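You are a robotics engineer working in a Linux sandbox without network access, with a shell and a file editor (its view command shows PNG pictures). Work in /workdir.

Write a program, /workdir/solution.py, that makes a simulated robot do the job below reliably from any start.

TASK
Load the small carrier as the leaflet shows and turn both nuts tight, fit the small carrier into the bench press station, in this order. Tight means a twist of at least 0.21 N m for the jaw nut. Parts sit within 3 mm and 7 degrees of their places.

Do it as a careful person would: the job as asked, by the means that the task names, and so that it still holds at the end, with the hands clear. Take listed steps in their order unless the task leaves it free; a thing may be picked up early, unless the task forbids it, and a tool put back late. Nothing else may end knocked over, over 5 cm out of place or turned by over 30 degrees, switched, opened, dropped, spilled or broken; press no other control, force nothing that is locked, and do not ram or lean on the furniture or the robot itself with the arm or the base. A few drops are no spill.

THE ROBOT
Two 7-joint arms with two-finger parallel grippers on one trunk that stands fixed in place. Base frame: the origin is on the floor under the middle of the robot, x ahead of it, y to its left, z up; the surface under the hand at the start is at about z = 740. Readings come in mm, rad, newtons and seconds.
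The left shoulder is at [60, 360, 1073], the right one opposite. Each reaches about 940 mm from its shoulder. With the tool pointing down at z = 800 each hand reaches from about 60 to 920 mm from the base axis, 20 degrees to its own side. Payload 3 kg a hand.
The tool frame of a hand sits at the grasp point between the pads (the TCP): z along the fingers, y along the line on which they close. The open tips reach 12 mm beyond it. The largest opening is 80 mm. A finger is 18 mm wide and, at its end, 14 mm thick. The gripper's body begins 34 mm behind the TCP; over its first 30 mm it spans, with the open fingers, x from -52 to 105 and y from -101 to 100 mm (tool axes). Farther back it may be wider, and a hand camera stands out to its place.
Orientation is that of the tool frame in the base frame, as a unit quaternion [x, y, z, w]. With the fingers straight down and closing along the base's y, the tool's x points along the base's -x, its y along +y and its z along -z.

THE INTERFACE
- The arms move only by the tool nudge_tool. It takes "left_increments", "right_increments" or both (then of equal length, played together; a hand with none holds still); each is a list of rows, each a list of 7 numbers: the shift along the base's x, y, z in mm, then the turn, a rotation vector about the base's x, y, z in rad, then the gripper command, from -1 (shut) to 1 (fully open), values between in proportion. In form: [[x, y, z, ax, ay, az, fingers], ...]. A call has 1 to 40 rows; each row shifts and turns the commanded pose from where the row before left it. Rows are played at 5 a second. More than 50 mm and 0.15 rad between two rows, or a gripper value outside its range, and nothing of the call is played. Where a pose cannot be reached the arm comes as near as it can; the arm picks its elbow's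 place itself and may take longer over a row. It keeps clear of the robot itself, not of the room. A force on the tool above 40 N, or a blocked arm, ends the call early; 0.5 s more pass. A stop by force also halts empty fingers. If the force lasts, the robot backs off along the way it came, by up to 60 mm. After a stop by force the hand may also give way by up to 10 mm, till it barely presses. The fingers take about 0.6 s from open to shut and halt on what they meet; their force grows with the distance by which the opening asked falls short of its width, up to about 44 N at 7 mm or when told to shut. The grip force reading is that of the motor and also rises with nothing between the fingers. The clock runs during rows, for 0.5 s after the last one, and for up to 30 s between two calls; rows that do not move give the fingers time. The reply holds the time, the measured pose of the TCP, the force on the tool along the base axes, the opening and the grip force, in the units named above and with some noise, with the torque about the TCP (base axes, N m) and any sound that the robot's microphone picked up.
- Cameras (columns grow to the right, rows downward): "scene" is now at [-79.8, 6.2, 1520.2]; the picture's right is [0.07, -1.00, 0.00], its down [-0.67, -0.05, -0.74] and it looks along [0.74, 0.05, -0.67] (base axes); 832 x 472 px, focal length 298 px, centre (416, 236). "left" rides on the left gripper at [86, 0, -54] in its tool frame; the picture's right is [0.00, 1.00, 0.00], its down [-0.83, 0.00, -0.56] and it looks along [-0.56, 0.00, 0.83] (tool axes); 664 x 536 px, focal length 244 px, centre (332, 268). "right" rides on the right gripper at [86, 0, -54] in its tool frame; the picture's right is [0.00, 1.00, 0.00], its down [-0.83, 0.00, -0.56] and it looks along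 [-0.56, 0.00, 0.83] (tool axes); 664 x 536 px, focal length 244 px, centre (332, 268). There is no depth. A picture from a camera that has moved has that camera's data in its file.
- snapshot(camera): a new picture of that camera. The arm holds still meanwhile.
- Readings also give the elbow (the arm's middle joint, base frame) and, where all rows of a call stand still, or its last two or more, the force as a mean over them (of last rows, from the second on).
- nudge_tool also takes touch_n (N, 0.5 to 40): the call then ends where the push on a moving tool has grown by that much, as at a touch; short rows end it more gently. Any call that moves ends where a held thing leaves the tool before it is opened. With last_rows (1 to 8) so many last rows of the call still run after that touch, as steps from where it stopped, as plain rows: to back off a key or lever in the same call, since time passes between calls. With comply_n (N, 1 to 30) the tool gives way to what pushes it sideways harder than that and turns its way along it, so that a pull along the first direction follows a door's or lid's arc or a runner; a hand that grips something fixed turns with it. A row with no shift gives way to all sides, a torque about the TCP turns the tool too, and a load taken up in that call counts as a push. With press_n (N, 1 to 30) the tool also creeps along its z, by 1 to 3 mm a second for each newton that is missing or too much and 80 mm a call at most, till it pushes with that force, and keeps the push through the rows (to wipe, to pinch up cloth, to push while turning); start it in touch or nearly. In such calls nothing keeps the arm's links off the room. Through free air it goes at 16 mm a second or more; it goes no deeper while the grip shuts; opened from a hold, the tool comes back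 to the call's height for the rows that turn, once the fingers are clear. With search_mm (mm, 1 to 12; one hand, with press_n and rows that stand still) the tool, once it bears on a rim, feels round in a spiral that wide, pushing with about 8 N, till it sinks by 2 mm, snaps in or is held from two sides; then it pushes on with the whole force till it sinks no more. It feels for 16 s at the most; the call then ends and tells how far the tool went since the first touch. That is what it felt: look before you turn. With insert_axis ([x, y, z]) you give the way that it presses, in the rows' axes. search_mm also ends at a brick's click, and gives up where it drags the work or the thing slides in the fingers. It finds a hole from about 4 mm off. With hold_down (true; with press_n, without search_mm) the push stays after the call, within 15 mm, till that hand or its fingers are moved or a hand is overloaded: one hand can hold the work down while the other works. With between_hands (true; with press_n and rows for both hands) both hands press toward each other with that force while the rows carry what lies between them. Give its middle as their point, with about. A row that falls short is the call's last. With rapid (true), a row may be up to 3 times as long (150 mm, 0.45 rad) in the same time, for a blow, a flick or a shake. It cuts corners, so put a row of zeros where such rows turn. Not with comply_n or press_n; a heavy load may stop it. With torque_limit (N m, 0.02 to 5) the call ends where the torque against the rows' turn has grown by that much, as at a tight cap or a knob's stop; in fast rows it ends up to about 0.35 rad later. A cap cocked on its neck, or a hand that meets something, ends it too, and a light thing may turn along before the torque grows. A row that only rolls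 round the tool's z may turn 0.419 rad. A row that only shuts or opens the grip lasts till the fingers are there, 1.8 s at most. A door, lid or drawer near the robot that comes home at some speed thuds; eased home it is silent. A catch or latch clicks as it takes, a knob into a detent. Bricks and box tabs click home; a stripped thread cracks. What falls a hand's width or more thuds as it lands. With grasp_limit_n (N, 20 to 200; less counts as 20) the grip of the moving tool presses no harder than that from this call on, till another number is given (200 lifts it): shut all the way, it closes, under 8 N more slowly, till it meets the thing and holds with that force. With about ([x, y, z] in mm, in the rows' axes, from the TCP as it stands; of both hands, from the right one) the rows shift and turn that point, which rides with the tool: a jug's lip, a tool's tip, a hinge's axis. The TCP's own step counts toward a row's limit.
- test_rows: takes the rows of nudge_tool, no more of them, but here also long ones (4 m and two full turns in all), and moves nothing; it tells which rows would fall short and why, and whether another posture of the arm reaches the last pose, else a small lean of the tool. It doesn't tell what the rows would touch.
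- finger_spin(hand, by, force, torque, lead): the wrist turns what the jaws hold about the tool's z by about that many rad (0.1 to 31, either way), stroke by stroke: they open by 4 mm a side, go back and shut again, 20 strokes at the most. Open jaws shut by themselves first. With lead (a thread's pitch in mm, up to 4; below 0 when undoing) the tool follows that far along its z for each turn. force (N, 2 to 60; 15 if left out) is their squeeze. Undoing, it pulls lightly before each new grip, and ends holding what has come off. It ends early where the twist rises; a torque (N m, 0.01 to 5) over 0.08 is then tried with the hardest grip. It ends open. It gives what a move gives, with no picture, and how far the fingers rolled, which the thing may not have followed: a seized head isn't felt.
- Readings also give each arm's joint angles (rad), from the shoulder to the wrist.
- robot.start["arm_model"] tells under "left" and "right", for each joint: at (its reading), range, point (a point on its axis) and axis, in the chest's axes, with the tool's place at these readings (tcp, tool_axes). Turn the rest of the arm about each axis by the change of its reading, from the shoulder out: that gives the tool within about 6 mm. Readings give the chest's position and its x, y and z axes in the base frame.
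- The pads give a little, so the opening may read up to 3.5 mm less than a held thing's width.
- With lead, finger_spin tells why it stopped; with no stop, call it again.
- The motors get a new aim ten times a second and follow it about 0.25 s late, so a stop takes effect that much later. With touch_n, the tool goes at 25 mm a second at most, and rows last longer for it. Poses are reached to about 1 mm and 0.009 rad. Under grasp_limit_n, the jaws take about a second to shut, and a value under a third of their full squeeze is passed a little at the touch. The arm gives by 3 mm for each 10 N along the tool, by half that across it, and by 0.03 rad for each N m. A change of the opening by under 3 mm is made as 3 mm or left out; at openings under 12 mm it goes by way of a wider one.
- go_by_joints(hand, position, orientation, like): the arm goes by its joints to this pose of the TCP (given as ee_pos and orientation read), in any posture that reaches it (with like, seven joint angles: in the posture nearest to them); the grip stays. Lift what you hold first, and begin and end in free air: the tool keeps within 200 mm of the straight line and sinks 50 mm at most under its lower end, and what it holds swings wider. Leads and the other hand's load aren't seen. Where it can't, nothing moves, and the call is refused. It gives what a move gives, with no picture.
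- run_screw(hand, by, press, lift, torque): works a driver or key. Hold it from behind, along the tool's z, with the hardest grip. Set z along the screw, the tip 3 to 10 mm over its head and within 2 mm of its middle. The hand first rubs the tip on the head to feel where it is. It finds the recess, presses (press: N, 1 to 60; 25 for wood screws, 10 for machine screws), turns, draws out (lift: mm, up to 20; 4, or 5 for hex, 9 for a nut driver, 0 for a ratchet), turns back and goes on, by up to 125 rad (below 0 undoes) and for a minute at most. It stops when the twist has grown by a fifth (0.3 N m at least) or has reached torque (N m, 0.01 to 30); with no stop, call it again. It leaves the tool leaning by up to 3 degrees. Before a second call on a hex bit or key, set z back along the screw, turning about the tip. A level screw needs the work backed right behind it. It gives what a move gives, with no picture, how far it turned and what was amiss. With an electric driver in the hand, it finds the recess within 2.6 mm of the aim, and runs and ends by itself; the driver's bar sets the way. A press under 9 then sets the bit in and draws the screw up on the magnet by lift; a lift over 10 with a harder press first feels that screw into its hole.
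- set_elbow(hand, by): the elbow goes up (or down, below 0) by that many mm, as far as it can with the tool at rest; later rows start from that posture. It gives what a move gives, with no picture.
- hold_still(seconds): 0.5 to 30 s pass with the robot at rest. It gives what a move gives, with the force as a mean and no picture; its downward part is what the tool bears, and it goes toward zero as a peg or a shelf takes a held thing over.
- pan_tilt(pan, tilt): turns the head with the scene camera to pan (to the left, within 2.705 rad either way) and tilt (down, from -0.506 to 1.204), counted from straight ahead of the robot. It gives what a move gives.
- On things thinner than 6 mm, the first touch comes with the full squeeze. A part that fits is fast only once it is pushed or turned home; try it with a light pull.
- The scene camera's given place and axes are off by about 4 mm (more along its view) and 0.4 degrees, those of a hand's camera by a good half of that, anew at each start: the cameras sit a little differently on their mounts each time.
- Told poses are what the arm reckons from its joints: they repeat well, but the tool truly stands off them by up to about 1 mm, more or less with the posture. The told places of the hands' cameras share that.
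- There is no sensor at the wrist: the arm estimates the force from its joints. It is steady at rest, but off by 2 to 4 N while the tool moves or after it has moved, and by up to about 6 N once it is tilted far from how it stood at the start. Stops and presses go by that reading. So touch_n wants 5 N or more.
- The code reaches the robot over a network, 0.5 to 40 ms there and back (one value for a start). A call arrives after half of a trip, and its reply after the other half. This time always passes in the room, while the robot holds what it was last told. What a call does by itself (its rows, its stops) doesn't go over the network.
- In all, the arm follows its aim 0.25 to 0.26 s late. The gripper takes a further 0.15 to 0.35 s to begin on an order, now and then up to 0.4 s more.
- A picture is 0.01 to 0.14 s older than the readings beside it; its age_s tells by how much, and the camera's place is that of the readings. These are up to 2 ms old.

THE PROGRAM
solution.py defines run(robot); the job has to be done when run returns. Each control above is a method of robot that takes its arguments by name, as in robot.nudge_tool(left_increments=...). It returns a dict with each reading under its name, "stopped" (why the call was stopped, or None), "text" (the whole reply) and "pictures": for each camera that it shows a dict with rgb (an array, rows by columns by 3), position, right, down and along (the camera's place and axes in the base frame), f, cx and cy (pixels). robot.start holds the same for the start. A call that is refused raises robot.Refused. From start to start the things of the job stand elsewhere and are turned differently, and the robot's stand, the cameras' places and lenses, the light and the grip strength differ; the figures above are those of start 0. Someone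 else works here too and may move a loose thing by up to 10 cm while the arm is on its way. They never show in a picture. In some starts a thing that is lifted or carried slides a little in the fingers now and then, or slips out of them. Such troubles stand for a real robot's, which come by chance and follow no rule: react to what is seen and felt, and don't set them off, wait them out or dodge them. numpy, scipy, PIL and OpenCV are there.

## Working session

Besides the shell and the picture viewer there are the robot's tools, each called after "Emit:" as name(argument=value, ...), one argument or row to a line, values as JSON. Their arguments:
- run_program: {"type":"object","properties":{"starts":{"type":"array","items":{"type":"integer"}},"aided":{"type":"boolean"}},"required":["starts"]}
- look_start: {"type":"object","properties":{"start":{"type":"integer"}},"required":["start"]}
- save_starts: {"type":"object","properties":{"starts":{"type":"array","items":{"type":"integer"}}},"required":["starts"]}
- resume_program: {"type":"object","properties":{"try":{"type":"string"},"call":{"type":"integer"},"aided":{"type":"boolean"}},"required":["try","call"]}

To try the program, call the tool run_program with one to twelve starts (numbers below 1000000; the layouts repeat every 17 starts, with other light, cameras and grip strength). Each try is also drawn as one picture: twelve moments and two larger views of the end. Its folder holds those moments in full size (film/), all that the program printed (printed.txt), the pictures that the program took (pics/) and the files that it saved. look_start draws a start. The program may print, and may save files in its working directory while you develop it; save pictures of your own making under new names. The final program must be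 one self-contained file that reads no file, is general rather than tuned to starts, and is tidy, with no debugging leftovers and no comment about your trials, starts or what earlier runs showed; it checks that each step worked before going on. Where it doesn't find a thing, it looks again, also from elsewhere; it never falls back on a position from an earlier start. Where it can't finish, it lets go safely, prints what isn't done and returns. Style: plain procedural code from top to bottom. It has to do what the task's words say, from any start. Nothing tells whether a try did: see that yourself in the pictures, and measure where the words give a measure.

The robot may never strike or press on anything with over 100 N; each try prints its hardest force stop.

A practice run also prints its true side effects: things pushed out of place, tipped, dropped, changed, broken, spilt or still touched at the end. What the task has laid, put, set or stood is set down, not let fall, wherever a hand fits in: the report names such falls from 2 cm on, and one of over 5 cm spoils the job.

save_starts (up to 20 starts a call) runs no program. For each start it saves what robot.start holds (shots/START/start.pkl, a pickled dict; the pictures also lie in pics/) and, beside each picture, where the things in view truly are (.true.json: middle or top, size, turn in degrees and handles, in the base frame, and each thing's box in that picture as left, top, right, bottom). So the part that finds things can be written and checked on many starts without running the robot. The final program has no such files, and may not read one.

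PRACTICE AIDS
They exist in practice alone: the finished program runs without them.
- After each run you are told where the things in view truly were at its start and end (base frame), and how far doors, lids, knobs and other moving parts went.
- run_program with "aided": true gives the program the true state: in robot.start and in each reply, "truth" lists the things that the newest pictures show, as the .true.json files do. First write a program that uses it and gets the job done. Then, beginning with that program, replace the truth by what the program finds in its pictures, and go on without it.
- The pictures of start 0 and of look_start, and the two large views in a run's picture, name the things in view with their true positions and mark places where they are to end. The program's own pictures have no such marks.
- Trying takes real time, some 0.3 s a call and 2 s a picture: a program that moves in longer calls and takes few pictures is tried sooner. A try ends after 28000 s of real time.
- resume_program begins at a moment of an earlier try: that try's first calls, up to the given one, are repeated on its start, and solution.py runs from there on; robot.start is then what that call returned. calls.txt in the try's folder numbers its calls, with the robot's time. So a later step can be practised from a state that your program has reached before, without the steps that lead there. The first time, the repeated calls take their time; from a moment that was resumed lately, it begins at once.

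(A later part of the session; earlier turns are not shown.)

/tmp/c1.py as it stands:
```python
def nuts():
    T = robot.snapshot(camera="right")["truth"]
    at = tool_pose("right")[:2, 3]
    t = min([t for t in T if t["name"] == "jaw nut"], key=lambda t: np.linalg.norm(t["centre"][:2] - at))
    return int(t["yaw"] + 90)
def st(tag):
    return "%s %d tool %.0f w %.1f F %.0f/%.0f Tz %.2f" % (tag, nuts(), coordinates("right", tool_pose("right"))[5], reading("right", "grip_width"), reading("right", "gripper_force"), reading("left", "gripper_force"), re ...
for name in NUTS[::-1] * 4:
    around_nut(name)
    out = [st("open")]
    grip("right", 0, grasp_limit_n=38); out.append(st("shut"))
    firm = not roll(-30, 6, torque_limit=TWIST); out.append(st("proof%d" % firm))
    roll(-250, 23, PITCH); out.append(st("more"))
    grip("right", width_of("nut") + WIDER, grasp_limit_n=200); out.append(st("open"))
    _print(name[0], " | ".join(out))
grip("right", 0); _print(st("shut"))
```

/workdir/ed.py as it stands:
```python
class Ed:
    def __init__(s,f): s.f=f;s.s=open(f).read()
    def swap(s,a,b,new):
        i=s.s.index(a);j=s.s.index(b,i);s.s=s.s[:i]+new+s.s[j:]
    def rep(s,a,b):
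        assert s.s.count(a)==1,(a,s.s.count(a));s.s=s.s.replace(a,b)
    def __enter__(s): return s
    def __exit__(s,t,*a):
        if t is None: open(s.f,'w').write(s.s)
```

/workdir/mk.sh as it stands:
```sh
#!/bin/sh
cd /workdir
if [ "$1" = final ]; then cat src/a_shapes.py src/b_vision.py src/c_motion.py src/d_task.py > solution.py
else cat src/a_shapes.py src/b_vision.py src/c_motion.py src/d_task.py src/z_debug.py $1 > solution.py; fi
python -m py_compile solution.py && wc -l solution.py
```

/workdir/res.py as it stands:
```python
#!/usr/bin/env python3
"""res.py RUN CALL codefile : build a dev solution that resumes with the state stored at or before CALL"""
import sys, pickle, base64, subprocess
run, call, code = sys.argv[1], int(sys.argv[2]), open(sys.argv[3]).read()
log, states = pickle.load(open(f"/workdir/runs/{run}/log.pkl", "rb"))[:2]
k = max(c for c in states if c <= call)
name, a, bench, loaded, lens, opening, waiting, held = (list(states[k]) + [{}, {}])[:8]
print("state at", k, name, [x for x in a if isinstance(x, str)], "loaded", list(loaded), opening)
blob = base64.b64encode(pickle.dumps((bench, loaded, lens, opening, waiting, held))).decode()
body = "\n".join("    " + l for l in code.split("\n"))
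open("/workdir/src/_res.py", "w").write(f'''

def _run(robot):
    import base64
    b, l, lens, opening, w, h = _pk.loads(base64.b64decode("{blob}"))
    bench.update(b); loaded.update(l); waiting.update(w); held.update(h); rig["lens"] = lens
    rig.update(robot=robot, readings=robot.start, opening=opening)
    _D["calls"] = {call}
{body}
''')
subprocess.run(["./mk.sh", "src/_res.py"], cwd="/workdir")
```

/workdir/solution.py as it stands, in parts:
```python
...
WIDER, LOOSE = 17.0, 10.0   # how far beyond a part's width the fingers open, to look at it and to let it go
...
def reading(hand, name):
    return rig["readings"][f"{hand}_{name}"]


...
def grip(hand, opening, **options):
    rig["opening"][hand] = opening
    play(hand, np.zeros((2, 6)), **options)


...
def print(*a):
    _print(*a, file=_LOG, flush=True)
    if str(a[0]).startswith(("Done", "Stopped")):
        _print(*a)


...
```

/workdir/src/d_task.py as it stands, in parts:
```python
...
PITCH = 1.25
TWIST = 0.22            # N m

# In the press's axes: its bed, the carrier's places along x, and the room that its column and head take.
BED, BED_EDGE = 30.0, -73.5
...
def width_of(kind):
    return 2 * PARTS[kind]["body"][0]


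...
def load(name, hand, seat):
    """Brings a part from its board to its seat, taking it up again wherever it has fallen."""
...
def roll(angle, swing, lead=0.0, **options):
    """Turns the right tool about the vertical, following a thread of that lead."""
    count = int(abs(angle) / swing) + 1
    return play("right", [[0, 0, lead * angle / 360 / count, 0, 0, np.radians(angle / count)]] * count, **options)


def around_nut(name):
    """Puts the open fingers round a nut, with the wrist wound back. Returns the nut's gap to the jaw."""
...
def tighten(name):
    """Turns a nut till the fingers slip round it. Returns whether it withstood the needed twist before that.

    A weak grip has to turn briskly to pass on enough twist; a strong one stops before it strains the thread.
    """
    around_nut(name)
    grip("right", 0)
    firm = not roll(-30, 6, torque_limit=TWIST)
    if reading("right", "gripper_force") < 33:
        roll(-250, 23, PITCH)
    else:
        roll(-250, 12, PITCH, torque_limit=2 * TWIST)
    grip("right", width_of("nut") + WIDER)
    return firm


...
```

Emit:
resume_program(
  try="073_start124",
  call=471,
  aided=true,
)

```text
start 124: the program ran to its end; ended at 865 s after 131 calls; force stops 0; side effects: sc carrier is still touched; sc nut1 is still touched; picture: runs/076_start124/film.png
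truly, at the start (base frame, mm): small carrier middle [723.0, 83.0, 789.0], turned -92.0 degrees; carrier dowel middle [657.0, 506.0, 757.0], turned -115.0 degrees; side plate middle [701.0, 458.0, 767.0], turned -115.0 degrees; carrier dowel middle [638.0, 465.0, 757.0], turned -115.0 degrees; side plate middle [659.0, 367.0, 767.0], turned -115.0 degrees; nylon pad middle [749.0, 312.0, 758.0], turned -115.0 degrees; finned head middle [801.0, 425.0, 781.0], turned -115.0 degrees; clamp jaw middle [778.0, -120.0, 763.0], turned -67.0 degrees; short guide middle [635.0, -108.0, 764.0], turned -67.0 degrees; guide drift middle [669.0, -190.0, 761.0], turned -67.0 degrees; short guide middle [652.0, -149.0, 764.0], turned -67.0 degrees; guide drift middle [687.0, -230.0, 761.0], turned -67.0 degrees; jaw nut middle [701.0, -109.0, 765.0], turned -67.0 degrees; jaw nut middle [732.0, -183.0, 765.0], turned -67.0 degrees; bench press station top [910.0, 90.0, 770.0], turned -90.0 degrees; jaw board middle [721.0, -144.0, 752.0], turned -67.0 degrees
truly, at the end (base frame, mm): small carrier middle [591.0, 87.0, 789.0], turned -92.0 degrees; side plate middle [597.0, 87.0, 766.0], turned -92.0 degrees; nylon pad middle [641.0, 85.0, 756.0], turned 88.0 degrees; finned head middle [641.0, 84.0, 787.0], turned -92.0 degrees; clamp jaw middle [641.0, 85.0, 819.0], turned -92.0 degrees; short guide middle [635.0, -108.0, 764.0], turned -67.0 degrees; guide drift middle [669.0, -190.0, 761.0], turned -67.0 degrees; short guide middle [652.0, -149.0, 764.0], turned -67.0 degrees; guide drift middle [687.0, -230.0, 761.0], turned -67.0 degrees; jaw nut middle [638.0, 19.0, 831.0], turned -157.0 degrees; jaw nut middle [643.0, 151.0, 831.0], turned -156.0 degrees; bench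 press station top [910.0, 90.0, 770.0], turned -90.0 degrees; head board middle [721.0, 394.0, 747.0], turned -115.0 degrees; jaw board middle [721.0, -144.0, 752.0], turned -67.0 degrees
r open -37 tool 228 w 47.3 F 0/45 Tz 0.00 | shut -37 tool 228 w 28.8 F 34/44 Tz 0.04 | proof1 -37 tool 219 w 28.4 F 32/44 Tz -0.04 | more -63 tool -31 w 29.1 F 36/44 Tz 0.22 | open -63 tool -31 w 47.0 F 0/44 Tz -0.06
l open -38 tool 236 w 47.0 F 0/45 Tz 0.07 | shut -38 tool 236 w 29.0 F 35/44 Tz -0.10 | proof1 -38 tool 236 w 29.0 F 35/44 Tz -0.06 | more -59 tool -14 w 28.6 F 34/44 Tz 0.17 | open -59 tool -14 w 47.5 F 0/44 Tz 0.04
r open -63 tool 229 w 47.5 F 0/43 Tz -0.01 | shut -63 tool 229 w 28.8 F 34/44 Tz 0.02 | proof1 -63 tool 222 w 28.4 F 33/44 Tz -0.22 | more -65 tool -28 w 28.8 F 35/44 Tz 0.15 | open -65 tool -28 w 46.8 F 0/44 Tz -0.16
l open -59 tool 236 w 46.8 F 0/44 Tz -0.04 | shut -59 tool 236 w 29.0 F 34/44 Tz 0.00 | proof1 -59 tool 226 w 28.6 F 32/44 Tz -0.28 | more -61 tool -23 w 28.8 F 34/44 Tz 0.36 | open -61 tool -24 w 46.8 F 0/44 Tz 0.06
r open -65 tool 228 w 46.8 F 0/44 Tz -0.02 | shut -65 tool 228 w 28.8 F 34/44 Tz -0.09 | proof1 -65 tool 220 w 28.4 F 32/44 Tz -0.13 | more -65 tool -29 w 29.0 F 35/44 Tz 0.36 | open -65 tool -30 w 47.0 F 0/44 Tz -0.03
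l open -61 tool 237 w 47.0 F 0/44 Tz -0.24 | shut -61 tool 237 w 29.0 F 35/44 Tz -0.33 | proof1 -61 tool 234 w 28.8 F 34/44 Tz -0.27 | more -62 tool -16 w 28.6 F 33/44 Tz -0.05 | open -62 tool -15 w 47.5 F 0/44 Tz 0.00
r open -66 tool 228 w 47.5 F 0/44 Tz -0.11 | shut -66 tool 228 w 28.8 F 34/44 Tz -0.19 | proof1 -66 tool 219 w 28.4 F 33/44 Tz -0.34 | more -67 tool -31 w 28.8 F 34/44 Tz -0.27 | open -67 tool -31 w 46.9 F 0/44 Tz -0.10
l open -62 tool 237 w 46.9 F 0/44 Tz -0.01 | shut -62 tool 237 w 29.0 F 34/44 Tz -0.15 | proof1 -62 tool 224 w 28.6 F 32/44 Tz -0.33 | more -66 tool -25 w 28.8 F 33/44 Tz 0.13 | open -66 tool -26 w 46.8 F 0/44 Tz -0.12
shut -66 tool -26 w 28.6 F 44/44 Tz -0.01
```

```bash
cd /workdir; ./res.py 073_start135 523 /tmp/c1.py
```

```text
1834 solution.py
state at 523 tighten ['right nut'] loaded ['left dowel', 'right dowel', 'nylon pad', 'far side plate', 'near side plate', 'finned head', 'clamp jaw', 'left nut', 'right nut'] {'left': 0, 'right': 47.0}
```

Emit:
resume_program(
  try="073_start135",
  call=523,
  aided=true,
)

```text
start 135: the program ran to its end; ended at 1038 s after 131 calls; force stops 0; side effects: sc carrier is still touched; sc nut1 is still touched; picture: runs/077_start135/film.png
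truly, at the start (base frame, mm): small carrier middle [724.0, 79.0, 789.0], turned -106.0 degrees; carrier dowel middle [668.0, 429.0, 757.0], turned -87.0 degrees; side plate middle [729.0, 407.0, 767.0], turned -87.0 degrees; carrier dowel middle [670.0, 384.0, 757.0], turned -87.0 degrees; side plate middle [733.0, 307.0, 767.0], turned -87.0 degrees; nylon pad middle [839.0, 300.0, 758.0], turned -87.0 degrees; finned head middle [833.0, 424.0, 781.0], turned -87.0 degrees; clamp jaw middle [851.0, -208.0, 763.0], turned -92.0 degrees; short guide middle [727.0, -136.0, 764.0], turned -92.0 degrees; guide drift middle [723.0, -224.0, 761.0], turned -92.0 degrees; short guide middle [725.0, -180.0, 764.0], turned -92.0 degrees; guide drift middle [721.0, -268.0, 761.0], turned -92.0 degrees; jaw nut middle [786.0, -165.0, 765.0], turned -92.0 degrees; jaw nut middle [782.0, -245.0, 765.0], turned -92.0 degrees; bench press station top [910.0, 90.0, 770.0], turned -90.0 degrees; jaw board middle [789.0, -205.0, 752.0], turned -92.0 degrees
truly, at the end (base frame, mm): small carrier middle [594.0, 99.0, 789.0], turned -91.0 degrees; carrier dowel middle [643.0, 66.0, 756.0], turned -88.0 degrees; side plate middle [600.0, 98.0, 766.0], turned -91.0 degrees; carrier dowel middle [644.0, 130.0, 756.0], turned -90.0 degrees; side plate middle [687.0, 97.0, 766.0], turned -91.0 degrees; nylon pad middle [644.0, 97.0, 756.0], turned -91.0 degrees; finned head middle [644.0, 97.0, 787.0], turned -91.0 degrees; clamp jaw middle [643.0, 98.0, 819.0], turned -91.0 degrees; short guide middle [727.0, -136.0, 764.0], turned -92.0 degrees; guide drift middle [723.0, -224.0, 761.0], turned -92.0 degrees; short guide middle [725.0, -180.0, 764.0], turned -92.0 degrees; guide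 drift middle [721.0, -268.0, 761.0], turned -92.0 degrees; jaw nut middle [642.0, 32.0, 831.0], turned -161.0 degrees; jaw nut middle [645.0, 164.0, 831.0], turned -154.0 degrees; bench press station top [910.0, 90.0, 770.0], turned -90.0 degrees; head board middle [776.0, 359.0, 747.0], turned -87.0 degrees
r open -23 tool 229 w 47.2 F 0/21 Tz 0.08 | shut -23 tool 229 w 28.7 F 21/21 Tz 0.13 | proof1 -30 tool 223 w 28.6 F 21/21 Tz 0.00 | more -63 tool -26 w 29.3 F 21/21 Tz 0.27 | open -63 tool -26 w 47.2 F 0/21 Tz 0.07
l open -18 tool 237 w 47.2 F 0/22 Tz 0.03 | shut -18 tool 237 w 28.7 F 21/21 Tz 0.14 | proof1 -24 tool 231 w 28.7 F 21/21 Tz -0.10 | more -53 tool -19 w 29.5 F 21/21 Tz 0.23 | open -52 tool -19 w 47.5 F 0/21 Tz 0.17
r open -63 tool 229 w 47.5 F 0/22 Tz 0.02 | shut -63 tool 229 w 29.1 F 20/21 Tz 0.02 | proof1 -63 tool 221 w 28.7 F 20/21 Tz 0.06 | more -66 tool -29 w 29.3 F 20/21 Tz 0.33 | open -66 tool -29 w 47.2 F 0/21 Tz 0.11
l open -53 tool 237 w 47.2 F 0/20 Tz 0.09 | shut -53 tool 237 w 28.8 F 21/21 Tz 0.02 | proof1 -53 tool 232 w 28.6 F 21/21 Tz 0.06 | more -56 tool -18 w 29.3 F 21/21 Tz 0.25 | open -56 tool -18 w 47.0 F 0/20 Tz 0.10
r open -66 tool 229 w 47.0 F 0/20 Tz 0.05 | shut -66 tool 229 w 29.3 F 21/21 Tz 0.10 | proof1 -66 tool 219 w 28.6 F 19/21 Tz -0.04 | more -68 tool -31 w 29.1 F 21/21 Tz 0.32 | open -68 tool -31 w 47.0 F 0/21 Tz 0.11
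l open -56 tool 237 w 47.0 F 0/21 Tz -0.01 | shut -56 tool 236 w 29.3 F 21/21 Tz -0.02 | proof1 -56 tool 228 w 28.7 F 21/21 Tz -0.06 | more -62 tool -22 w 29.1 F 21/21 Tz 0.22 | open -62 tool -22 w 47.0 F 0/21 Tz 0.06
r open -68 tool 229 w 47.0 F 0/21 Tz 0.03 | shut -68 tool 229 w 29.3 F 20/21 Tz 0.02 | proof1 -68 tool 216 w 28.7 F 20/21 Tz -0.03 | more -71 tool -33 w 29.1 F 19/21 Tz 0.19 | open -71 tool -33 w 47.0 F 0/20 Tz 0.06
l open -62 tool 237 w 47.0 F 0/21 Tz 0.03 | shut -62 tool 237 w 29.3 F 21/21 Tz 0.05 | proof1 -62 tool 222 w 28.7 F 21/21 Tz 0.04 | more -64 tool -28 w 29.3 F 21/21 Tz 0.25 | open -64 tool -28 w 47.2 F 0/20 Tz 0.15
shut -64 tool -28 w 29.3 F 21/21 Tz 0.15
```

```bash
cd /workdir; cp -r src old/src_v7; python - <<'E'
from ed import Ed
with Ed('src/d_task.py') as e:
    e.rep('''    A weak grip has to turn briskly to pass on enough twist; a strong one stops before it strains the thread.
    """
    around_nut(name)
    grip("right", 0)
    firm = not roll(-30, 6, torque_limit=TWIST)
    if reading("right", "gripper_force") < 33:
        roll(-250, 23, PITCH)
    else:
        roll(-250, 12, PITCH, torque_limit=2 * TWIST)
    grip("right", width_of("nut") + WIDER)
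    return firm
''','''    The turn is brisk, so that a weak grip passes on enough twist; a strong one is limited to spare the thread.
    """
    around_nut(name)
    grip("right", 0, grasp_limit_n=NUT_SQUEEZE)
    firm = not roll(-30, 6, torque_limit=TWIST)
    roll(-250, 23, PITCH)
    grip("right", width_of("nut") + WIDER, grasp_limit_n=200)
    return firm
''')
    e.rep('''TWIST = 0.22            # N m
''','''TWIST = 0.22            # N m
NUT_SQUEEZE = 38.0      # N
''')
E
./mk.sh final; awk 'length>120{print FILENAME": "FNR}' solution.py; python -m pyflakes solution.py 2>&1 | head; python - <<'E'
import ast,re
s=open('/workdir/solution.py').read(); t=ast.parse(s)
names=[n.name for n in t.body if isinstance(n,ast.FunctionDef)]+[x.id for n in t.body if isinstance(n,ast.Assign) for tg in n.targets for x in ast.walk(tg) if isinstance(x,ast.Name)]
print([n for n in names if len(re.findall(r'\b'+n+r'\b',s))<2], [n for n in set(names) if names.count(n)>1])
print(re.findall(r'open\(|truth|pickle|print\(.*',s))
E
cp solution.py old/solution_v8.py
```

```text
1615 solution.py
python3.13: No module named pyflakes
[] []
['print("Done: the carrier is loaded, its nuts are tight and it stands in the press.")', 'print(f"Stopped: {trouble}. Not done: {\', \'.join(left_to_do)}.")']
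```

Emit:
run_program(
  starts=[136,137,138,139,140,141,142,143,144,145,146,147],
)

```text
start 136: the program ran to its end; ended at 1079 s after 717 calls; force stops 1, the hardest at 40 N; side effects: none; picture: runs/078_start136/film.png
truly, at the start (base frame, mm): small carrier middle [701.0, 57.0, 789.0], turned -58.0 degrees; carrier dowel middle [657.0, 482.0, 757.0], turned -95.0 degrees; side plate middle [715.0, 452.0, 767.0], turned -95.0 degrees; carrier dowel middle [654.0, 437.0, 757.0], turned -95.0 degrees; side plate middle [707.0, 352.0, 767.0], turned -95.0 degrees; nylon pad middle [811.0, 332.0, 758.0], turned -95.0 degrees; finned head middle [821.0, 456.0, 781.0], turned -95.0 degrees; clamp jaw middle [803.0, -202.0, 763.0], turned -89.0 degrees; short guide middle [675.0, -137.0, 764.0], turned -89.0 degrees; guide drift middle [676.0, -225.0, 761.0], turned -89.0 degrees; short guide middle [675.0, -181.0, 764.0], turned -89.0 degrees; guide drift middle [676.0, -269.0, 761.0], turned -89.0 degrees; jaw nut middle [735.0, -162.0, 765.0], turned -89.0 degrees; jaw nut middle [736.0, -242.0, 765.0], turned -89.0 degrees; bench press station top [910.0, 90.0, 770.0], turned -90.0 degrees; jaw board middle [741.0, -202.0, 752.0], turned -89.0 degrees
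truly, at the end (base frame, mm): small carrier middle [911.0, 91.0, 819.0], turned -90.0 degrees; side plate middle [917.0, 92.0, 796.0], turned -90.0 degrees; nylon pad middle [960.0, 92.0, 786.0], turned -89.0 degrees; finned head middle [961.0, 92.0, 817.0], turned -89.0 degrees; clamp jaw middle [961.0, 92.0, 849.0], turned -89.0 degrees; short guide middle [961.0, 111.0, 850.0], turned -90.0 degrees; guide drift middle [961.0, 111.0, 873.0], turned -89.0 degrees; short guide middle [961.0, 75.0, 850.0], turned 91.0 degrees; guide drift middle [961.0, 75.0, 873.0], turned -90.0 degrees; jaw nut middle [961.0, 26.0, 861.0], turned -151.0 degrees; jaw nut middle [960.0, 158.0, 861.0], turned -141.0 degrees; bench press station top [910.0, 90.0, 770.0], turned -90.0 degrees; head board middle [756.0, 399.0, 747.0], turned -95.0 degrees
Done: the carrier is loaded, its nuts are tight and it stands in the press.

start 137: the program ran to its end; ended at 1063 s after 708 calls; force stops 0; side effects: none; picture: runs/078_start137/film.png
truly, at the start (base frame, mm): small carrier middle [653.0, 122.0, 789.0], turned -89.0 degrees; carrier dowel middle [652.0, 483.0, 757.0], turned -105.0 degrees; side plate middle [704.0, 444.0, 767.0], turned -105.0 degrees; carrier dowel middle [641.0, 440.0, 757.0], turned -105.0 degrees; side plate middle [678.0, 347.0, 767.0], turned -105.0 degrees; nylon pad middle [777.0, 309.0, 758.0], turned -105.0 degrees; finned head middle [808.0, 429.0, 781.0], turned -105.0 degrees; clamp jaw middle [769.0, -145.0, 763.0], turned -107.0 degrees; short guide middle [667.0, -45.0, 764.0], turned -107.0 degrees; guide drift middle [641.0, -129.0, 761.0], turned -107.0 degrees; short guide middle [654.0, -87.0, 764.0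], turned -107.0 degrees; guide drift middle [628.0, -171.0, 761.0], turned -107.0 degrees; jaw nut middle [717.0, -87.0, 765.0], turned -107.0 degrees; jaw nut middle [693.0, -164.0, 765.0], turned -107.0 degrees; bench press station top [910.0, 90.0, 770.0], turned -90.0 degrees; head board middle [734.0, 384.0, 747.0], turned -105.0 degrees
truly, at the end (base frame, mm): small carrier middle [910.0, 89.0, 819.0], turned -90.0 degrees; side plate middle [916.0, 89.0, 796.0], turned -90.0 degrees; nylon pad middle [959.0, 88.0, 786.0], turned -90.0 degrees; finned head middle [960.0, 89.0, 817.0], turned -90.0 degrees; clamp jaw middle [960.0, 89.0, 849.0], turned -90.0 degrees; short guide middle [960.0, 107.0, 850.0], turned -90.0 degrees; guide drift middle [959.0, 107.0, 873.0], turned -90.0 degrees; short guide middle [960.0, 71.0, 850.0], turned -90.0 degrees; guide drift middle [960.0, 71.0, 873.0], turned -91.0 degrees; jaw nut middle [960.0, 23.0, 861.0], turned -163.0 degrees; jaw nut middle [960.0, 155.0, 861.0], turned -155.0 degrees; bench press station top [910.0, 90.0, 770.0], turned -90.0 degrees; head board middle [734.0, 384.0, 747.0], turned -105.0 degrees
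Done: the carrier is loaded, its nuts are tight and it stands in the press.

start 138: the program ran to its end; ended at 1342 s after 810 calls; force stops 1, the hardest at 40 N; side effects: none; picture: runs/078_start138/film.png
truly, at the start (base frame, mm): small carrier middle [682.0, 93.0, 789.0], turned -90.0 degrees; carrier dowel middle [610.0, 397.0, 757.0], turned -85.0 degrees; side plate middle [672.0, 377.0, 767.0], turned -85.0 degrees; carrier dowel middle [613.0, 352.0, 757.0], turned -85.0 degrees; side plate middle [680.0, 277.0, 767.0], turned -85.0 degrees; nylon pad middle [785.0, 274.0, 758.0], turned -85.0 degrees; finned head middle [775.0, 397.0, 781.0], turned -85.0 degrees; clamp jaw middle [708.0, -104.0, 763.0], turned -88.0 degrees; short guide middle [579.0, -43.0, 764.0], turned -88.0 degrees; guide drift middle [582.0, -131.0, 761.0], turned -88.0 degrees; short guide middle [581.0, -87.0, 764.0], turned -88.0 degrees; guide drift middle [584.0, -175.0, 761.0], turned -88.0 degrees; jaw nut middle [640.0, -67.0, 765.0], turned -88.0 degrees; jaw nut middle [643.0, -147.0, 765.0], turned -88.0 degrees; bench press station top [910.0, 90.0, 770.0], turned -90.0 degrees; jaw board middle [647.0, -107.0, 752.0], turned -88.0 degrees
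truly, at the end (base frame, mm): small carrier middle [909.0, 91.0, 819.0], turned -90.0 degrees; side plate middle [914.0, 91.0, 796.0], turned -90.0 degrees; nylon pad middle [958.0, 90.0, 786.0], turned -90.0 degrees; finned head middle [959.0, 91.0, 817.0], turned -89.0 degrees; clamp jaw middle [958.0, 91.0, 849.0], turned -90.0 degrees; short guide middle [958.0, 109.0, 850.0], turned -88.0 degrees; guide drift middle [958.0, 109.0, 873.0], turned -89.0 degrees; short guide middle [959.0, 73.0, 850.0], turned -89.0 degrees; guide drift middle [959.0, 73.0, 873.0], turned -93.0 degrees; jaw nut middle [958.0, 25.0, 861.0], turned -146.0 degrees; jaw nut middle [958.0, 157.0, 861.0], turned -141.0 degrees; bench press station top [910.0, 90.0, 770.0], turned -90.0 degrees; head board middle [721.0, 331.0, 747.0], turned -85.0 degrees
Done: the carrier is loaded, its nuts are tight and it stands in the press.

start 139: the program ran to its end; ended at 1063 s after 711 calls; force stops 0; side effects: none; picture: runs/078_start139/film.png
truly, at the start (base frame, mm): small carrier middle [669.0, 92.0, 789.0], turned -86.0 degrees; carrier dowel middle [649.0, 437.0, 757.0], turned -98.0 degrees; side plate middle [705.0, 404.0, 767.0], turned -98.0 degrees; carrier dowel middle [643.0, 392.0, 757.0], turned -98.0 degrees; side plate middle [691.0, 305.0, 767.0], turned -98.0 degrees; nylon pad middle [794.0, 279.0, 758.0], turned -98.0 degrees; finned head middle [810.0, 402.0, 781.0], turned -98.0 degrees; clamp jaw middle [743.0, -135.0, 763.0], turned -98.0 degrees; short guide middle [626.0, -52.0, 764.0], turned -98.0 degrees; guide drift middle [614.0, -139.0, 761.0], turned -98.0 degrees; short guide middle [620.0, -95.0, 764.0], turned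 -98.0 degrees; guide drift middle [608.0, -182.0, 761.0], turned -98.0 degrees; jaw nut middle [682.0, -86.0, 765.0], turned -98.0 degrees; jaw nut middle [671.0, -165.0, 765.0], turned -98.0 degrees; bench press station top [910.0, 90.0, 770.0], turned -90.0 degrees; jaw board middle [681.0, -126.0, 752.0], turned -98.0 degrees
truly, at the end (base frame, mm): small carrier middle [911.0, 90.0, 819.0], turned -90.0 degrees; side plate middle [916.0, 89.0, 796.0], turned -90.0 degrees; nylon pad middle [960.0, 90.0, 786.0], turned -90.0 degrees; finned head middle [960.0, 89.0, 817.0], turned -90.0 degrees; clamp jaw middle [960.0, 90.0, 849.0], turned -90.0 degrees; short guide middle [960.0, 107.0, 850.0], turned -90.0 degrees; guide drift middle [960.0, 107.0, 873.0], turned -90.0 degrees; short guide middle [960.0, 71.0, 850.0], turned -91.0 degrees; guide drift middle [960.0, 70.0, 873.0], turned -90.0 degrees; jaw nut middle [960.0, 24.0, 861.0], turned -177.0 degrees; jaw nut middle [960.0, 156.0, 861.0], turned -171.0 degrees; bench press station top [910.0, 90.0, 770.0], turned -90.0 degrees; head board middle [743.0, 349.0, 747.0], turned -98.0 degrees
Done: the carrier is loaded, its nuts are tight and it stands in the press.

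start 140: the program ran to its end; ended at 999 s after 687 calls; force stops 0; side effects: none; picture: runs/078_start140/film.png
truly, at the start (base frame, mm): small carrier middle [673.0, 50.0, 789.0], turned -93.0 degrees; carrier dowel middle [595.0, 427.0, 757.0], turned -99.0 degrees; side plate middle [650.0, 393.0, 767.0], turned -99.0 degrees; carrier dowel middle [588.0, 383.0, 757.0], turned -99.0 degrees; side plate middle [635.0, 294.0, 767.0], turned -99.0 degrees; nylon pad middle [736.0, 266.0, 758.0], turned -99.0 degrees; finned head middle [756.0, 388.0, 781.0], turned -99.0 degrees; clamp jaw middle [736.0, -150.0, 763.0], turned -92.0 degrees; short guide middle [611.0, -80.0, 764.0], turned -92.0 degrees; guide drift middle [608.0, -168.0, 761.0], turned -92.0 degrees; short guide middle [610.0, -124.0, 764.0], turned -92.0 degrees; guide drift middle [607.0, -212.0, 761.0], turned -92.0 degrees; jaw nut middle [670.0, -108.0, 765.0], turned -92.0 degrees; jaw nut middle [667.0, -188.0, 765.0], turned -92.0 degrees; bench press station top [910.0, 90.0, 770.0], turned -90.0 degrees; jaw board middle [674.0, -148.0, 752.0], turned -92.0 degrees
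truly, at the end (base frame, mm): small carrier middle [911.0, 89.0, 819.0], turned -90.0 degrees; side plate middle [917.0, 89.0, 796.0], turned -90.0 degrees; nylon pad middle [961.0, 89.0, 786.0], turned -90.0 degrees; finned head middle [961.0, 88.0, 817.0], turned -91.0 degrees; clamp jaw middle [961.0, 89.0, 849.0], turned -90.0 degrees; short guide middle [961.0, 106.0, 850.0], turned -90.0 degrees; guide drift middle [961.0, 106.0, 873.0], turned -90.0 degrees; short guide middle [961.0, 70.0, 850.0], turned -91.0 degrees; guide drift middle [960.0, 70.0, 873.0], turned -90.0 degrees; jaw nut middle [960.0, 23.0, 861.0], turned -166.0 degrees; jaw nut middle [961.0, 155.0, 861.0], turned -163.0 degrees; bench press station top [910.0, 90.0, 770.0], turned -90.0 degrees; head board middle [687.0, 336.0, 747.0], turned -99.0 degrees
Done: the carrier is loaded, its nuts are tight and it stands in the press.

start 141: the program ran to its end; ended at 984 s after 684 calls; force stops 0; side effects: none; picture: runs/078_start141/film.png
truly, at the start (base frame, mm): small carrier middle [723.0, 83.0, 789.0], turned -92.0 degrees; carrier dowel middle [657.0, 506.0, 757.0], turned -115.0 degrees; side plate middle [701.0, 458.0, 767.0], turned -115.0 degrees; carrier dowel middle [638.0, 465.0, 757.0], turned -115.0 degrees; side plate middle [659.0, 367.0, 767.0], turned -115.0 degrees; nylon pad middle [749.0, 312.0, 758.0], turned -115.0 degrees; finned head middle [801.0, 424.0, 781.0], turned -115.0 degrees; clamp jaw middle [778.0, -120.0, 763.0], turned -67.0 degrees; short guide middle [635.0, -109.0, 764.0], turned -67.0 degrees; guide drift middle [669.0, -190.0, 761.0], turned -67.0 degrees; short guide middle [652.0, -149.0, 764.0],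 turned -67.0 degrees; guide drift middle [687.0, -230.0, 761.0], turned -67.0 degrees; jaw nut middle [701.0, -109.0, 765.0], turned -67.0 degrees; jaw nut middle [732.0, -183.0, 765.0], turned -67.0 degrees; bench press station top [910.0, 90.0, 770.0], turned -90.0 degrees; jaw board middle [721.0, -144.0, 752.0], turned -67.0 degrees
truly, at the end (base frame, mm): small carrier middle [910.0, 90.0, 819.0], turned -89.0 degrees; side plate middle [916.0, 90.0, 796.0], turned -90.0 degrees; nylon pad middle [959.0, 90.0, 786.0], turned -89.0 degrees; finned head middle [960.0, 90.0, 817.0], turned -90.0 degrees; clamp jaw middle [959.0, 91.0, 849.0], turned -89.0 degrees; short guide middle [959.0, 107.0, 850.0], turned -88.0 degrees; guide drift middle [959.0, 107.0, 873.0], turned -90.0 degrees; short guide middle [959.0, 71.0, 850.0], turned -89.0 degrees; guide drift middle [959.0, 71.0, 873.0], turned -90.0 degrees; jaw nut middle [960.0, 24.0, 861.0], turned -161.0 degrees; jaw nut middle [959.0, 156.0, 861.0], turned -157.0 degrees; bench press station top [910.0, 90.0, 770.0], turned -90.0 degrees; head board middle [721.0, 393.0, 747.0], turned -115.0 degrees
Done: the carrier is loaded, its nuts are tight and it stands in the press.

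start 142: the program ran to its end; ended at 1023 s after 684 calls; force stops 0; side effects: none; picture: runs/078_start142/film.png
truly, at the start (base frame, mm): small carrier middle [711.0, 85.0, 789.0], turned -107.0 degrees; carrier dowel middle [668.0, 512.0, 757.0], turned -107.0 degrees; side plate middle [718.0, 471.0, 767.0], turned -107.0 degrees; carrier dowel middle [655.0, 469.0, 757.0], turned -107.0 degrees; side plate middle [689.0, 375.0, 767.0], turned -107.0 degrees; nylon pad middle [786.0, 333.0, 758.0], turned -107.0 degrees; finned head middle [822.0, 451.0, 781.0], turned -107.0 degrees; clamp jaw middle [775.0, -143.0, 763.0], turned -58.0 degrees; short guide middle [632.0, -153.0, 764.0], turned -58.0 degrees; guide drift middle [678.0, -228.0, 761.0], turned -58.0 degrees; short guide middle [655.0, -191.0, 764.0], turned -58.0 degrees; guide drift middle [702.0, -266.0, 761.0], turned -58.0 degrees; jaw nut middle [697.0, -144.0, 765.0], turned -58.0 degrees; jaw nut middle [739.0, -212.0, 765.0], turned -58.0 degrees; bench press station top [910.0, 90.0, 770.0], turned -90.0 degrees; jaw board middle [722.0, -175.0, 752.0], turned -58.0 degrees
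truly, at the end (base frame, mm): small carrier middle [910.0, 90.0, 819.0], turned -89.0 degrees; side plate middle [916.0, 91.0, 796.0], turned -89.0 degrees; nylon pad middle [960.0, 91.0, 786.0], turned -89.0 degrees; finned head middle [960.0, 91.0, 817.0], turned -89.0 degrees; clamp jaw middle [960.0, 92.0, 849.0], turned -89.0 degrees; short guide middle [960.0, 109.0, 850.0], turned -89.0 degrees; guide drift middle [959.0, 109.0, 873.0], turned -89.0 degrees; short guide middle [960.0, 73.0, 850.0], turned -90.0 degrees; guide drift middle [960.0, 73.0, 873.0], turned -89.0 degrees; jaw nut middle [961.0, 25.0, 861.0], turned -158.0 degrees; jaw nut middle [959.0, 157.0, 861.0], turned -150.0 degrees; bench press station top [910.0, 90.0, 770.0], turned -90.0 degrees; head board middle [747.0, 410.0, 747.0], turned -107.0 degrees
Done: the carrier is loaded, its nuts are tight and it stands in the press.

start 143: the program ran to its end; ended at 1229 s after 824 calls; force stops 0; side effects: none; picture: runs/078_start143/film.png
truly, at the start (base frame, mm): small carrier middle [720.0, 102.0, 789.0], turned -118.0 degrees; carrier dowel middle [597.0, 465.0, 757.0], turned -95.0 degrees; side plate middle [654.0, 435.0, 767.0], turned -95.0 degrees; carrier dowel middle [593.0, 420.0, 757.0], turned -95.0 degrees; side plate middle [646.0, 335.0, 767.0], turned -95.0 degrees; nylon pad middle [750.0, 314.0, 758.0], turned -95.0 degrees; finned head middle [760.0, 438.0, 781.0], turned -95.0 degrees; clamp jaw middle [797.0, -176.0, 763.0], turned -102.0 degrees; short guide middle [687.0, -84.0, 764.0], turned -102.0 degrees; guide drift middle [668.0, -170.0, 761.0], turned -102.0 degrees; short guide middle [678.0, -127.0, 764.0],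 turned -102.0 degrees; guide drift middle [659.0, -213.0, 761.0], turned -102.0 degrees; jaw nut middle [740.0, -122.0, 765.0], turned -102.0 degrees; jaw nut middle [723.0, -200.0, 765.0], turned -102.0 degrees; bench press station top [910.0, 90.0, 770.0], turned -90.0 degrees; head board middle [695.0, 381.0, 747.0], turned -95.0 degrees
truly, at the end (base frame, mm): small carrier middle [910.0, 88.0, 819.0], turned -90.0 degrees; side plate middle [916.0, 88.0, 796.0], turned -90.0 degrees; nylon pad middle [960.0, 88.0, 786.0], turned -90.0 degrees; finned head middle [959.0, 88.0, 817.0], turned -90.0 degrees; clamp jaw middle [960.0, 88.0, 849.0], turned -90.0 degrees; short guide middle [959.0, 106.0, 850.0], turned -90.0 degrees; guide drift middle [959.0, 105.0, 873.0], turned -90.0 degrees; short guide middle [959.0, 70.0, 850.0], turned -90.0 degrees; guide drift middle [959.0, 70.0, 873.0], turned -90.0 degrees; jaw nut middle [959.0, 22.0, 861.0], turned -145.0 degrees; jaw nut middle [959.0, 154.0, 861.0], turned -144.0 degrees; bench press station top [910.0, 90.0, 770.0], turned -90.0 degrees; head board middle [695.0, 381.0, 747.0], turned -95.0 degrees
Done: the carrier is loaded, its nuts are tight and it stands in the press.

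start 144: the program ran to its end; ended at 1039 s after 702 calls; force stops 0; side effects: none; picture: runs/078_start144/film.png
truly, at the start (base frame, mm): small carrier middle [677.0, 41.0, 789.0], turned -93.0 degrees; carrier dowel middle [615.0, 440.0, 757.0], turned -73.0 degrees; side plate middle [679.0, 433.0, 767.0], turned -73.0 degrees; carrier dowel middle [628.0, 397.0, 757.0], turned -73.0 degrees; side plate middle [708.0, 337.0, 767.0], turned -73.0 degrees; nylon pad middle [812.0, 356.0, 758.0], turned -73.0 degrees; finned head middle [776.0, 475.0, 781.0], turned -73.0 degrees; clamp jaw middle [873.0, -209.0, 763.0], turned -112.0 degrees; short guide middle [779.0, -101.0, 764.0], turned -112.0 degrees; guide drift middle [746.0, -183.0, 761.0], turned -112.0 degrees; short guide middle [763.0, -142.0, 764.0], turned -112.0 degrees; guide drift middle [730.0, -224.0, 761.0], turned -112.0 degrees; jaw nut middle [825.0, -147.0, 765.0], turned -112.0 degrees; jaw nut middle [796.0, -222.0, 765.0], turned -112.0 degrees; bench press station top [910.0, 90.0, 770.0], turned -90.0 degrees; jaw board middle [815.0, -186.0, 752.0], turned -112.0 degrees
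truly, at the end (base frame, mm): small carrier middle [910.0, 92.0, 819.0], turned -90.0 degrees; side plate middle [916.0, 92.0, 796.0], turned -90.0 degrees; nylon pad middle [960.0, 91.0, 786.0], turned -90.0 degrees; finned head middle [960.0, 92.0, 817.0], turned -90.0 degrees; clamp jaw middle [959.0, 93.0, 849.0], turned -90.0 degrees; short guide middle [960.0, 110.0, 850.0], turned -90.0 degrees; guide drift middle [959.0, 110.0, 873.0], turned -89.0 degrees; short guide middle [960.0, 75.0, 850.0], turned -90.0 degrees; guide drift middle [959.0, 74.0, 873.0], turned -90.0 degrees; jaw nut middle [960.0, 26.0, 861.0], turned -162.0 degrees; jaw nut middle [959.0, 158.0, 861.0], turned -156.0 degrees; bench press station top [910.0, 90.0, 770.0], turned -90.0 degrees; head board middle [737.0, 398.0, 747.0], turned -73.0 degrees
Done: the carrier is loaded, its nuts are tight and it stands in the press.

start 145: the program ran to its end; ended at 705 s after 341 calls; force stops 0; side effects: none; picture: runs/078_start145/film.png
truly, at the start (base frame, mm): small carrier middle [707.0, 99.0, 789.0], turned -114.0 degrees; carrier dowel middle [602.0, 453.0, 757.0], turned -94.0 degrees; side plate middle [660.0, 424.0, 767.0], turned -94.0 degrees; carrier dowel middle [599.0, 408.0, 757.0], turned -94.0 degrees; side plate middle [654.0, 325.0, 767.0], turned -94.0 degrees; nylon pad middle [758.0, 306.0, 758.0], turned -94.0 degrees; finned head middle [766.0, 429.0, 781.0], turned -94.0 degrees; clamp jaw middle [852.0, -150.0, 763.0], turned -85.0 degrees; short guide middle [720.0, -95.0, 764.0], turned -85.0 degrees; guide drift middle [727.0, -182.0, 761.0], turned -85.0 degrees; short guide middle [723.0, -138.0, 764.0], turned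 -85.0 degrees; guide drift middle [730.0, -226.0, 761.0], turned -85.0 degrees; jaw nut middle [782.0, -116.0, 765.0], turned -85.0 degrees; jaw nut middle [788.0, -195.0, 765.0], turned -85.0 degrees; bench press station top [910.0, 90.0, 770.0], turned -90.0 degrees; jaw board middle [790.0, -155.0, 752.0], turned -85.0 degrees
truly, at the end (base frame, mm): small carrier middle [592.0, 91.0, 789.0], turned -90.0 degrees; side plate middle [598.0, 92.0, 766.0], turned -89.0 degrees; side plate middle [686.0, 92.0, 766.0], turned -90.0 degrees; nylon pad middle [642.0, 91.0, 756.0], turned -90.0 degrees; finned head middle [792.0, 124.0, 767.0], turned -90.0 degrees; clamp jaw middle [852.0, -150.0, 763.0], turned -85.0 degrees; short guide middle [720.0, -95.0, 764.0], turned -85.0 degrees; guide drift middle [727.0, -182.0, 761.0], turned -85.0 degrees; short guide middle [723.0, -138.0, 764.0], turned -85.0 degrees; guide drift middle [730.0, -226.0, 761.0], turned -85.0 degrees; jaw nut middle [782.0, -116.0, 765.0], turned -85.0 degrees; jaw nut middle [788.0, -195.0, 765.0], turned -85.0 degrees; bench press station top [910.0, 90.0, 770.0], turned -90.0 degrees; head board middle [702.0, 371.0, 747.0], turned -94.0 degrees
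Stopped: the finned head was not found. Not done: loading the stack, tightening the nuts, loading the guides and drifts, fitting into the press.

start 146: the program ran to its end; ended at 1024 s after 701 calls; force stops 0; side effects: none; picture: runs/078_start146/film.png
truly, at the start (base frame, mm): small carrier middle [741.0, 86.0, 789.0], turned -81.0 degrees; carrier dowel middle [620.0, 402.0, 757.0], turned -74.0 degrees; side plate middle [685.0, 395.0, 767.0], turned -74.0 degrees; carrier dowel middle [632.0, 359.0, 757.0], turned -74.0 degrees; side plate middle [712.0, 298.0, 767.0], turned -74.0 degrees; nylon pad middle [816.0, 316.0, 758.0], turned -74.0 degrees; finned head middle [782.0, 435.0, 781.0], turned -74.0 degrees; clamp jaw middle [832.0, -147.0, 763.0], turned -87.0 degrees; short guide middle [702.0, -88.0, 764.0], turned -87.0 degrees; guide drift middle [707.0, -176.0, 761.0], turned -87.0 degrees; short guide middle [704.0, -132.0, 764.0], turned -87.0 degrees; guide drift middle [709.0, -220.0, 761.0], turned -87.0 degrees; jaw nut middle [763.0, -111.0, 765.0], turned -87.0 degrees; jaw nut middle [767.0, -191.0, 765.0], turned -87.0 degrees; bench press station top [910.0, 90.0, 770.0], turned -90.0 degrees; jaw board middle [770.0, -151.0, 752.0], turned -87.0 degrees
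truly, at the end (base frame, mm): small carrier middle [910.0, 90.0, 819.0], turned -90.0 degrees; side plate middle [916.0, 91.0, 796.0], turned -90.0 degrees; nylon pad middle [960.0, 90.0, 786.0], turned -90.0 degrees; finned head middle [960.0, 89.0, 817.0], turned -90.0 degrees; clamp jaw middle [960.0, 90.0, 849.0], turned -90.0 degrees; short guide middle [960.0, 107.0, 850.0], turned -91.0 degrees; guide drift middle [960.0, 107.0, 873.0], turned -91.0 degrees; short guide middle [960.0, 71.0, 850.0], turned -90.0 degrees; guide drift middle [959.0, 71.0, 873.0], turned -90.0 degrees; jaw nut middle [959.0, 24.0, 861.0], turned -156.0 degrees; jaw nut middle [960.0, 156.0, 861.0], turned -154.0 degrees; bench press station top [910.0, 90.0, 770.0], turned -90.0 degrees; head board middle [741.0, 359.0, 747.0], turned -74.0 degrees
Done: the carrier is loaded, its nuts are tight and it stands in the press.

start 147: the program ran to its end; ended at 1702 s after 945 calls; force stops 0; side effects: none; picture: runs/078_start147/film.png
truly, at the start (base frame, mm): small carrier middle [716.0, 66.0, 789.0], turned -93.0 degrees; carrier dowel middle [676.0, 451.0, 757.0], turned -104.0 degrees; side plate middle [728.0, 412.0, 767.0], turned -104.0 degrees; carrier dowel middle [665.0, 408.0, 757.0], turned -104.0 degrees; side plate middle [704.0, 315.0, 767.0], turned -104.0 degrees; nylon pad middle [802.0, 278.0, 758.0], turned -104.0 degrees; finned head middle [833.0, 398.0, 781.0], turned -104.0 degrees; clamp jaw middle [859.0, -196.0, 763.0], turned -110.0 degrees; short guide middle [763.0, -90.0, 764.0], turned -110.0 degrees; guide drift middle [733.0, -173.0, 761.0], turned -110.0 degrees; short guide middle [748.0, -131.0, 764.0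], turned -110.0 degrees; guide drift middle [717.0, -214.0, 761.0], turned -110.0 degrees; jaw nut middle [810.0, -135.0, 765.0], turned -110.0 degrees; jaw nut middle [783.0, -210.0, 765.0], turned -110.0 degrees; bench press station top [910.0, 90.0, 770.0], turned -90.0 degrees; jaw board middle [801.0, -174.0, 752.0], turned -110.0 degrees
truly, at the end (base frame, mm): small carrier middle [910.0, 91.0, 819.0], turned -90.0 degrees; side plate middle [916.0, 91.0, 796.0], turned -90.0 degrees; nylon pad middle [959.0, 91.0, 786.0], turned -90.0 degrees; finned head middle [960.0, 90.0, 817.0], turned -90.0 degrees; clamp jaw middle [960.0, 91.0, 849.0], turned -90.0 degrees; short guide middle [960.0, 108.0, 850.0], turned -12.0 degrees; guide drift middle [959.0, 109.0, 873.0], turned -105.0 degrees; short guide middle [960.0, 72.0, 850.0], turned -89.0 degrees; guide drift middle [960.0, 73.0, 873.0], turned -90.0 degrees; jaw nut middle [960.0, 25.0, 861.0], turned -166.0 degrees; jaw nut middle [959.0, 157.0, 861.0], turned 56.0 degrees; bench press station top [910.0, 90.0, 770.0], turned -90.0 degrees; head board middle [760.0, 353.0, 747.0], turned -104.0 degrees
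Done: the carrier is loaded, its nuts are tight and it stands in the press.
```

```bash
cd /workdir; cat t10.py | head -40; cat mont.py; python - <<'E'
import glob,json
for f in sorted(glob.glob('/workdir/runs/078_start145/pics/*.json')):
    d=json.load(open(f))
    n=f.split('/')[-1]
    if int(n[:3])>150: print(n,[round(x) for x in d['position']], end=' | ')
E
sed -n 1,5p runs/078_start136/calls.txt; grep -vE "nudge_tool$|hold_still$|snapshot$" runs/078_start136/calls.txt | head; cat runs/078_start136/printed.txt | head
```

```text
import json,glob,time
import numpy as np
from PIL import Image
from solution import *
import solution as S
def view_of(f,opening,lens=None):
    j=json.load(open(f[:-4]+'.json'))
    cam=shift(*j['position']); cam[:3,:3]=Rotation.from_matrix(np.stack([j[a] for a in ('right','down','along')],1)).as_matrix()
    tool=cam@inverse(LENS)
    v={"rgb":np.asarray(Image.open(f).convert('RGB'),np.float32),"f":j['f'],"tool":tool,"centre":np.array([j['cx'],j['cy']]),"solids":placed(finger_solids(opening),tool)["solids"]}
    v['camera']=tool@(LENS if lens is None else lens)
    return v
def P(p): return "(%.1f %.1f %.1f y%.1f t%.1f)"%(*p[:3,3],yaw_of(p),tilt_of(p))
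if __name__=='__main__':
    D='runs/066_start112/pics/'
    f0=sorted(glob.glob(D+'*left.png'))[1]
    v=view_of(f0,79.6); lens,sh=lens_pose(v,v['tool'],79.6); print(sh)
    v=view_of(D+'164_left.png',45.8,lens)
    for name,kind,_,_,seat in STACK[:5]: loaded[name]=(kind,upright(*seat))
    v=behind(v,(stack(),upright(640,90,740)))
    tool,shape,hold=v['tool'],SHAPES['head'],inverse(usual_grasp('head'))
    into=np.kron(np.eye(2),abs(hold[:3,:3].T))
    p,s=fit([v],shape,tool@hold,into@(0.5,0.2,0.3,0.7,0.5,0.2)); print(P(p),s)
    level=np.cross(tool[:3,1],(0,0,1)); up=np.cross(level,tool[:3,1])
    t=time.time();p,s=search([v],shape,[tool@turn(y=a)@hold for a in range(-24,25,3)],(up,level),(14,2),into@(1.5,.3,2,1.5,3,.5)); print(P(p),s,time.time()-t)
    for sags,hw in (((0,),(30,14)),((8,24),(9,14))):
        t=time.time();p,s=search([v],shape,[shift(z=-g)@tool@turn(y=a)@hold for a in range(-60,61,4) for g in sags],(up,level),hw,into@(3,.3,3,1.5,5,.5)); print(P(p),s,time.time()-t, P(middle_of('head',p)))
#!/usr/bin/env python3
"""mont.py RUN from to [cols] [W]: montage of pictures by call number"""
import glob,json,os,sys
from PIL import Image,ImageDraw
D=f'/workdir/runs/{sys.argv[1]}/';a,b=int(sys.argv[2]),int(sys.argv[3]);C=int(sys.argv[4]) if len(sys.argv)>4 else 4;W=int(sys.argv[5]) if len(sys.argv)>5 else 480
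snaps=[l.split() for l in open(D+'calls.txt') if 'snapshot' in l]
fs=[f for f in sorted(glob.glob(D+'pics/*.png')) if not os.path.basename(f).startswith('000')]
P=[(f,c) for f,c in zip(fs,snaps) if a<=int(c[0])<=b]
H=int(W*446/664)
im=Image.new('RGB',(W*C,H*((len(P)+C-1)//C)))
for i,(f,c) in enumerate(P):
    j=json.load(open(f[:-4]+'.json')); print(os.path.basename(f),'c'+c[0],c[1],[round(x) for x in j['position']])
    t=Image.open(f).convert('RGB').crop((0,0,664,446)).resize((W,H)); ImageDraw.Draw(t).text((4,4),os.path.basename(f)+' c'+c[0],fill=(255,0,255)); im.paste(t,(W*(i%C),H*(i//C)))
im.save('/tmp/m.png')
158_left.json [641, 183, 858] | 162_left.json [659, 410, 871] | 170_left.json [706, 294, 870] | 175_left.json [696, 237, 870] | 180_left.json [685, 178, 866] | 189_left.json [686, 178, 867] | 192_left.json [666, 510, 872] | 201_left.json [620, 283, 891] | 205_left.json [612, 241, 892] | 211_left.json [598, 179, 866] | 219_left.json [597, 178, 869] | 223_left.json [772, 515, 891] | 231_left.json [752, 178, 905] | 241_left.json [541, 93, 1049] | 245_left.json [620, 90, 1048] | 248_left.json [550, 171, 1049] | 251_left.json [550, 11, 1049] | 255_left.json [878, 120, 883] | 258_left.json [753, 200, 883] | 261_left.json [744, 52, 883] | 265_left.json [620, 151, 1048] | 268_left.json [550, 230, 1049] | 271_left.json [551, 71, 1048] | 275_left.json [619, -40, 1048] | 278_left.json [550, 41, 1049] | 281_left.json [549, -120, 1048] | 285_left.json [512, 151, 1048] | 288_left.json [442, 231, 1049] | 291_left.json [443, 71, 1049] | 295_left.json [511, -39, 1049] | 298_left.json [442, 40, 1048] | 301_left.json [442, -119, 1049] | 305_left.json [620, 340, 1048] | 308_left.json [551, 420, 1050] | 311_left.json [550, 261, 1048] | 315_left.json [512, 341, 1048] | 318_left.json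 [443, 421, 1048] | 321_left.json [442, 261, 1049] | 327_right.json [619, -229, 1049] | 330_right.json [549, -150, 1048] | 333_right.json [549, -310, 1049] | 337_right.json [510, -229, 1048] | 340_right.json [441, -149, 1049] | 343_right.json [441, -309, 1048] | 348_left.json [620, 530, 1050] | 351_left.json [551, 611, 1049] | 354_left.json [549, 450, 1049] | 358_left.json [513, 531, 1049] | 361_left.json [443, 611, 1048] | 364_left.json [443, 451, 1049] | 367_left.json [620, 720, 1049] | 370_left.json [550, 801, 1049] | 374_left.json [549, 640, 1048] | 377_left.json [514, 721, 1049] | 380_left.json [444, 801, 1049] | 383_left.json [443, 641, 1049] | 1 1.4 s nudge_tool
2 2.4 s hold_still
3 2.4 s snapshot
4 6.8 s nudge_tool
5 8.7 s nudge_tool
515 723.0 s go_by_joints
518 733.4 s go_by_joints
699 1035.3 s go_by_joints
Done: the carrier is loaded, its nuts are tight and it stands in the press.
```

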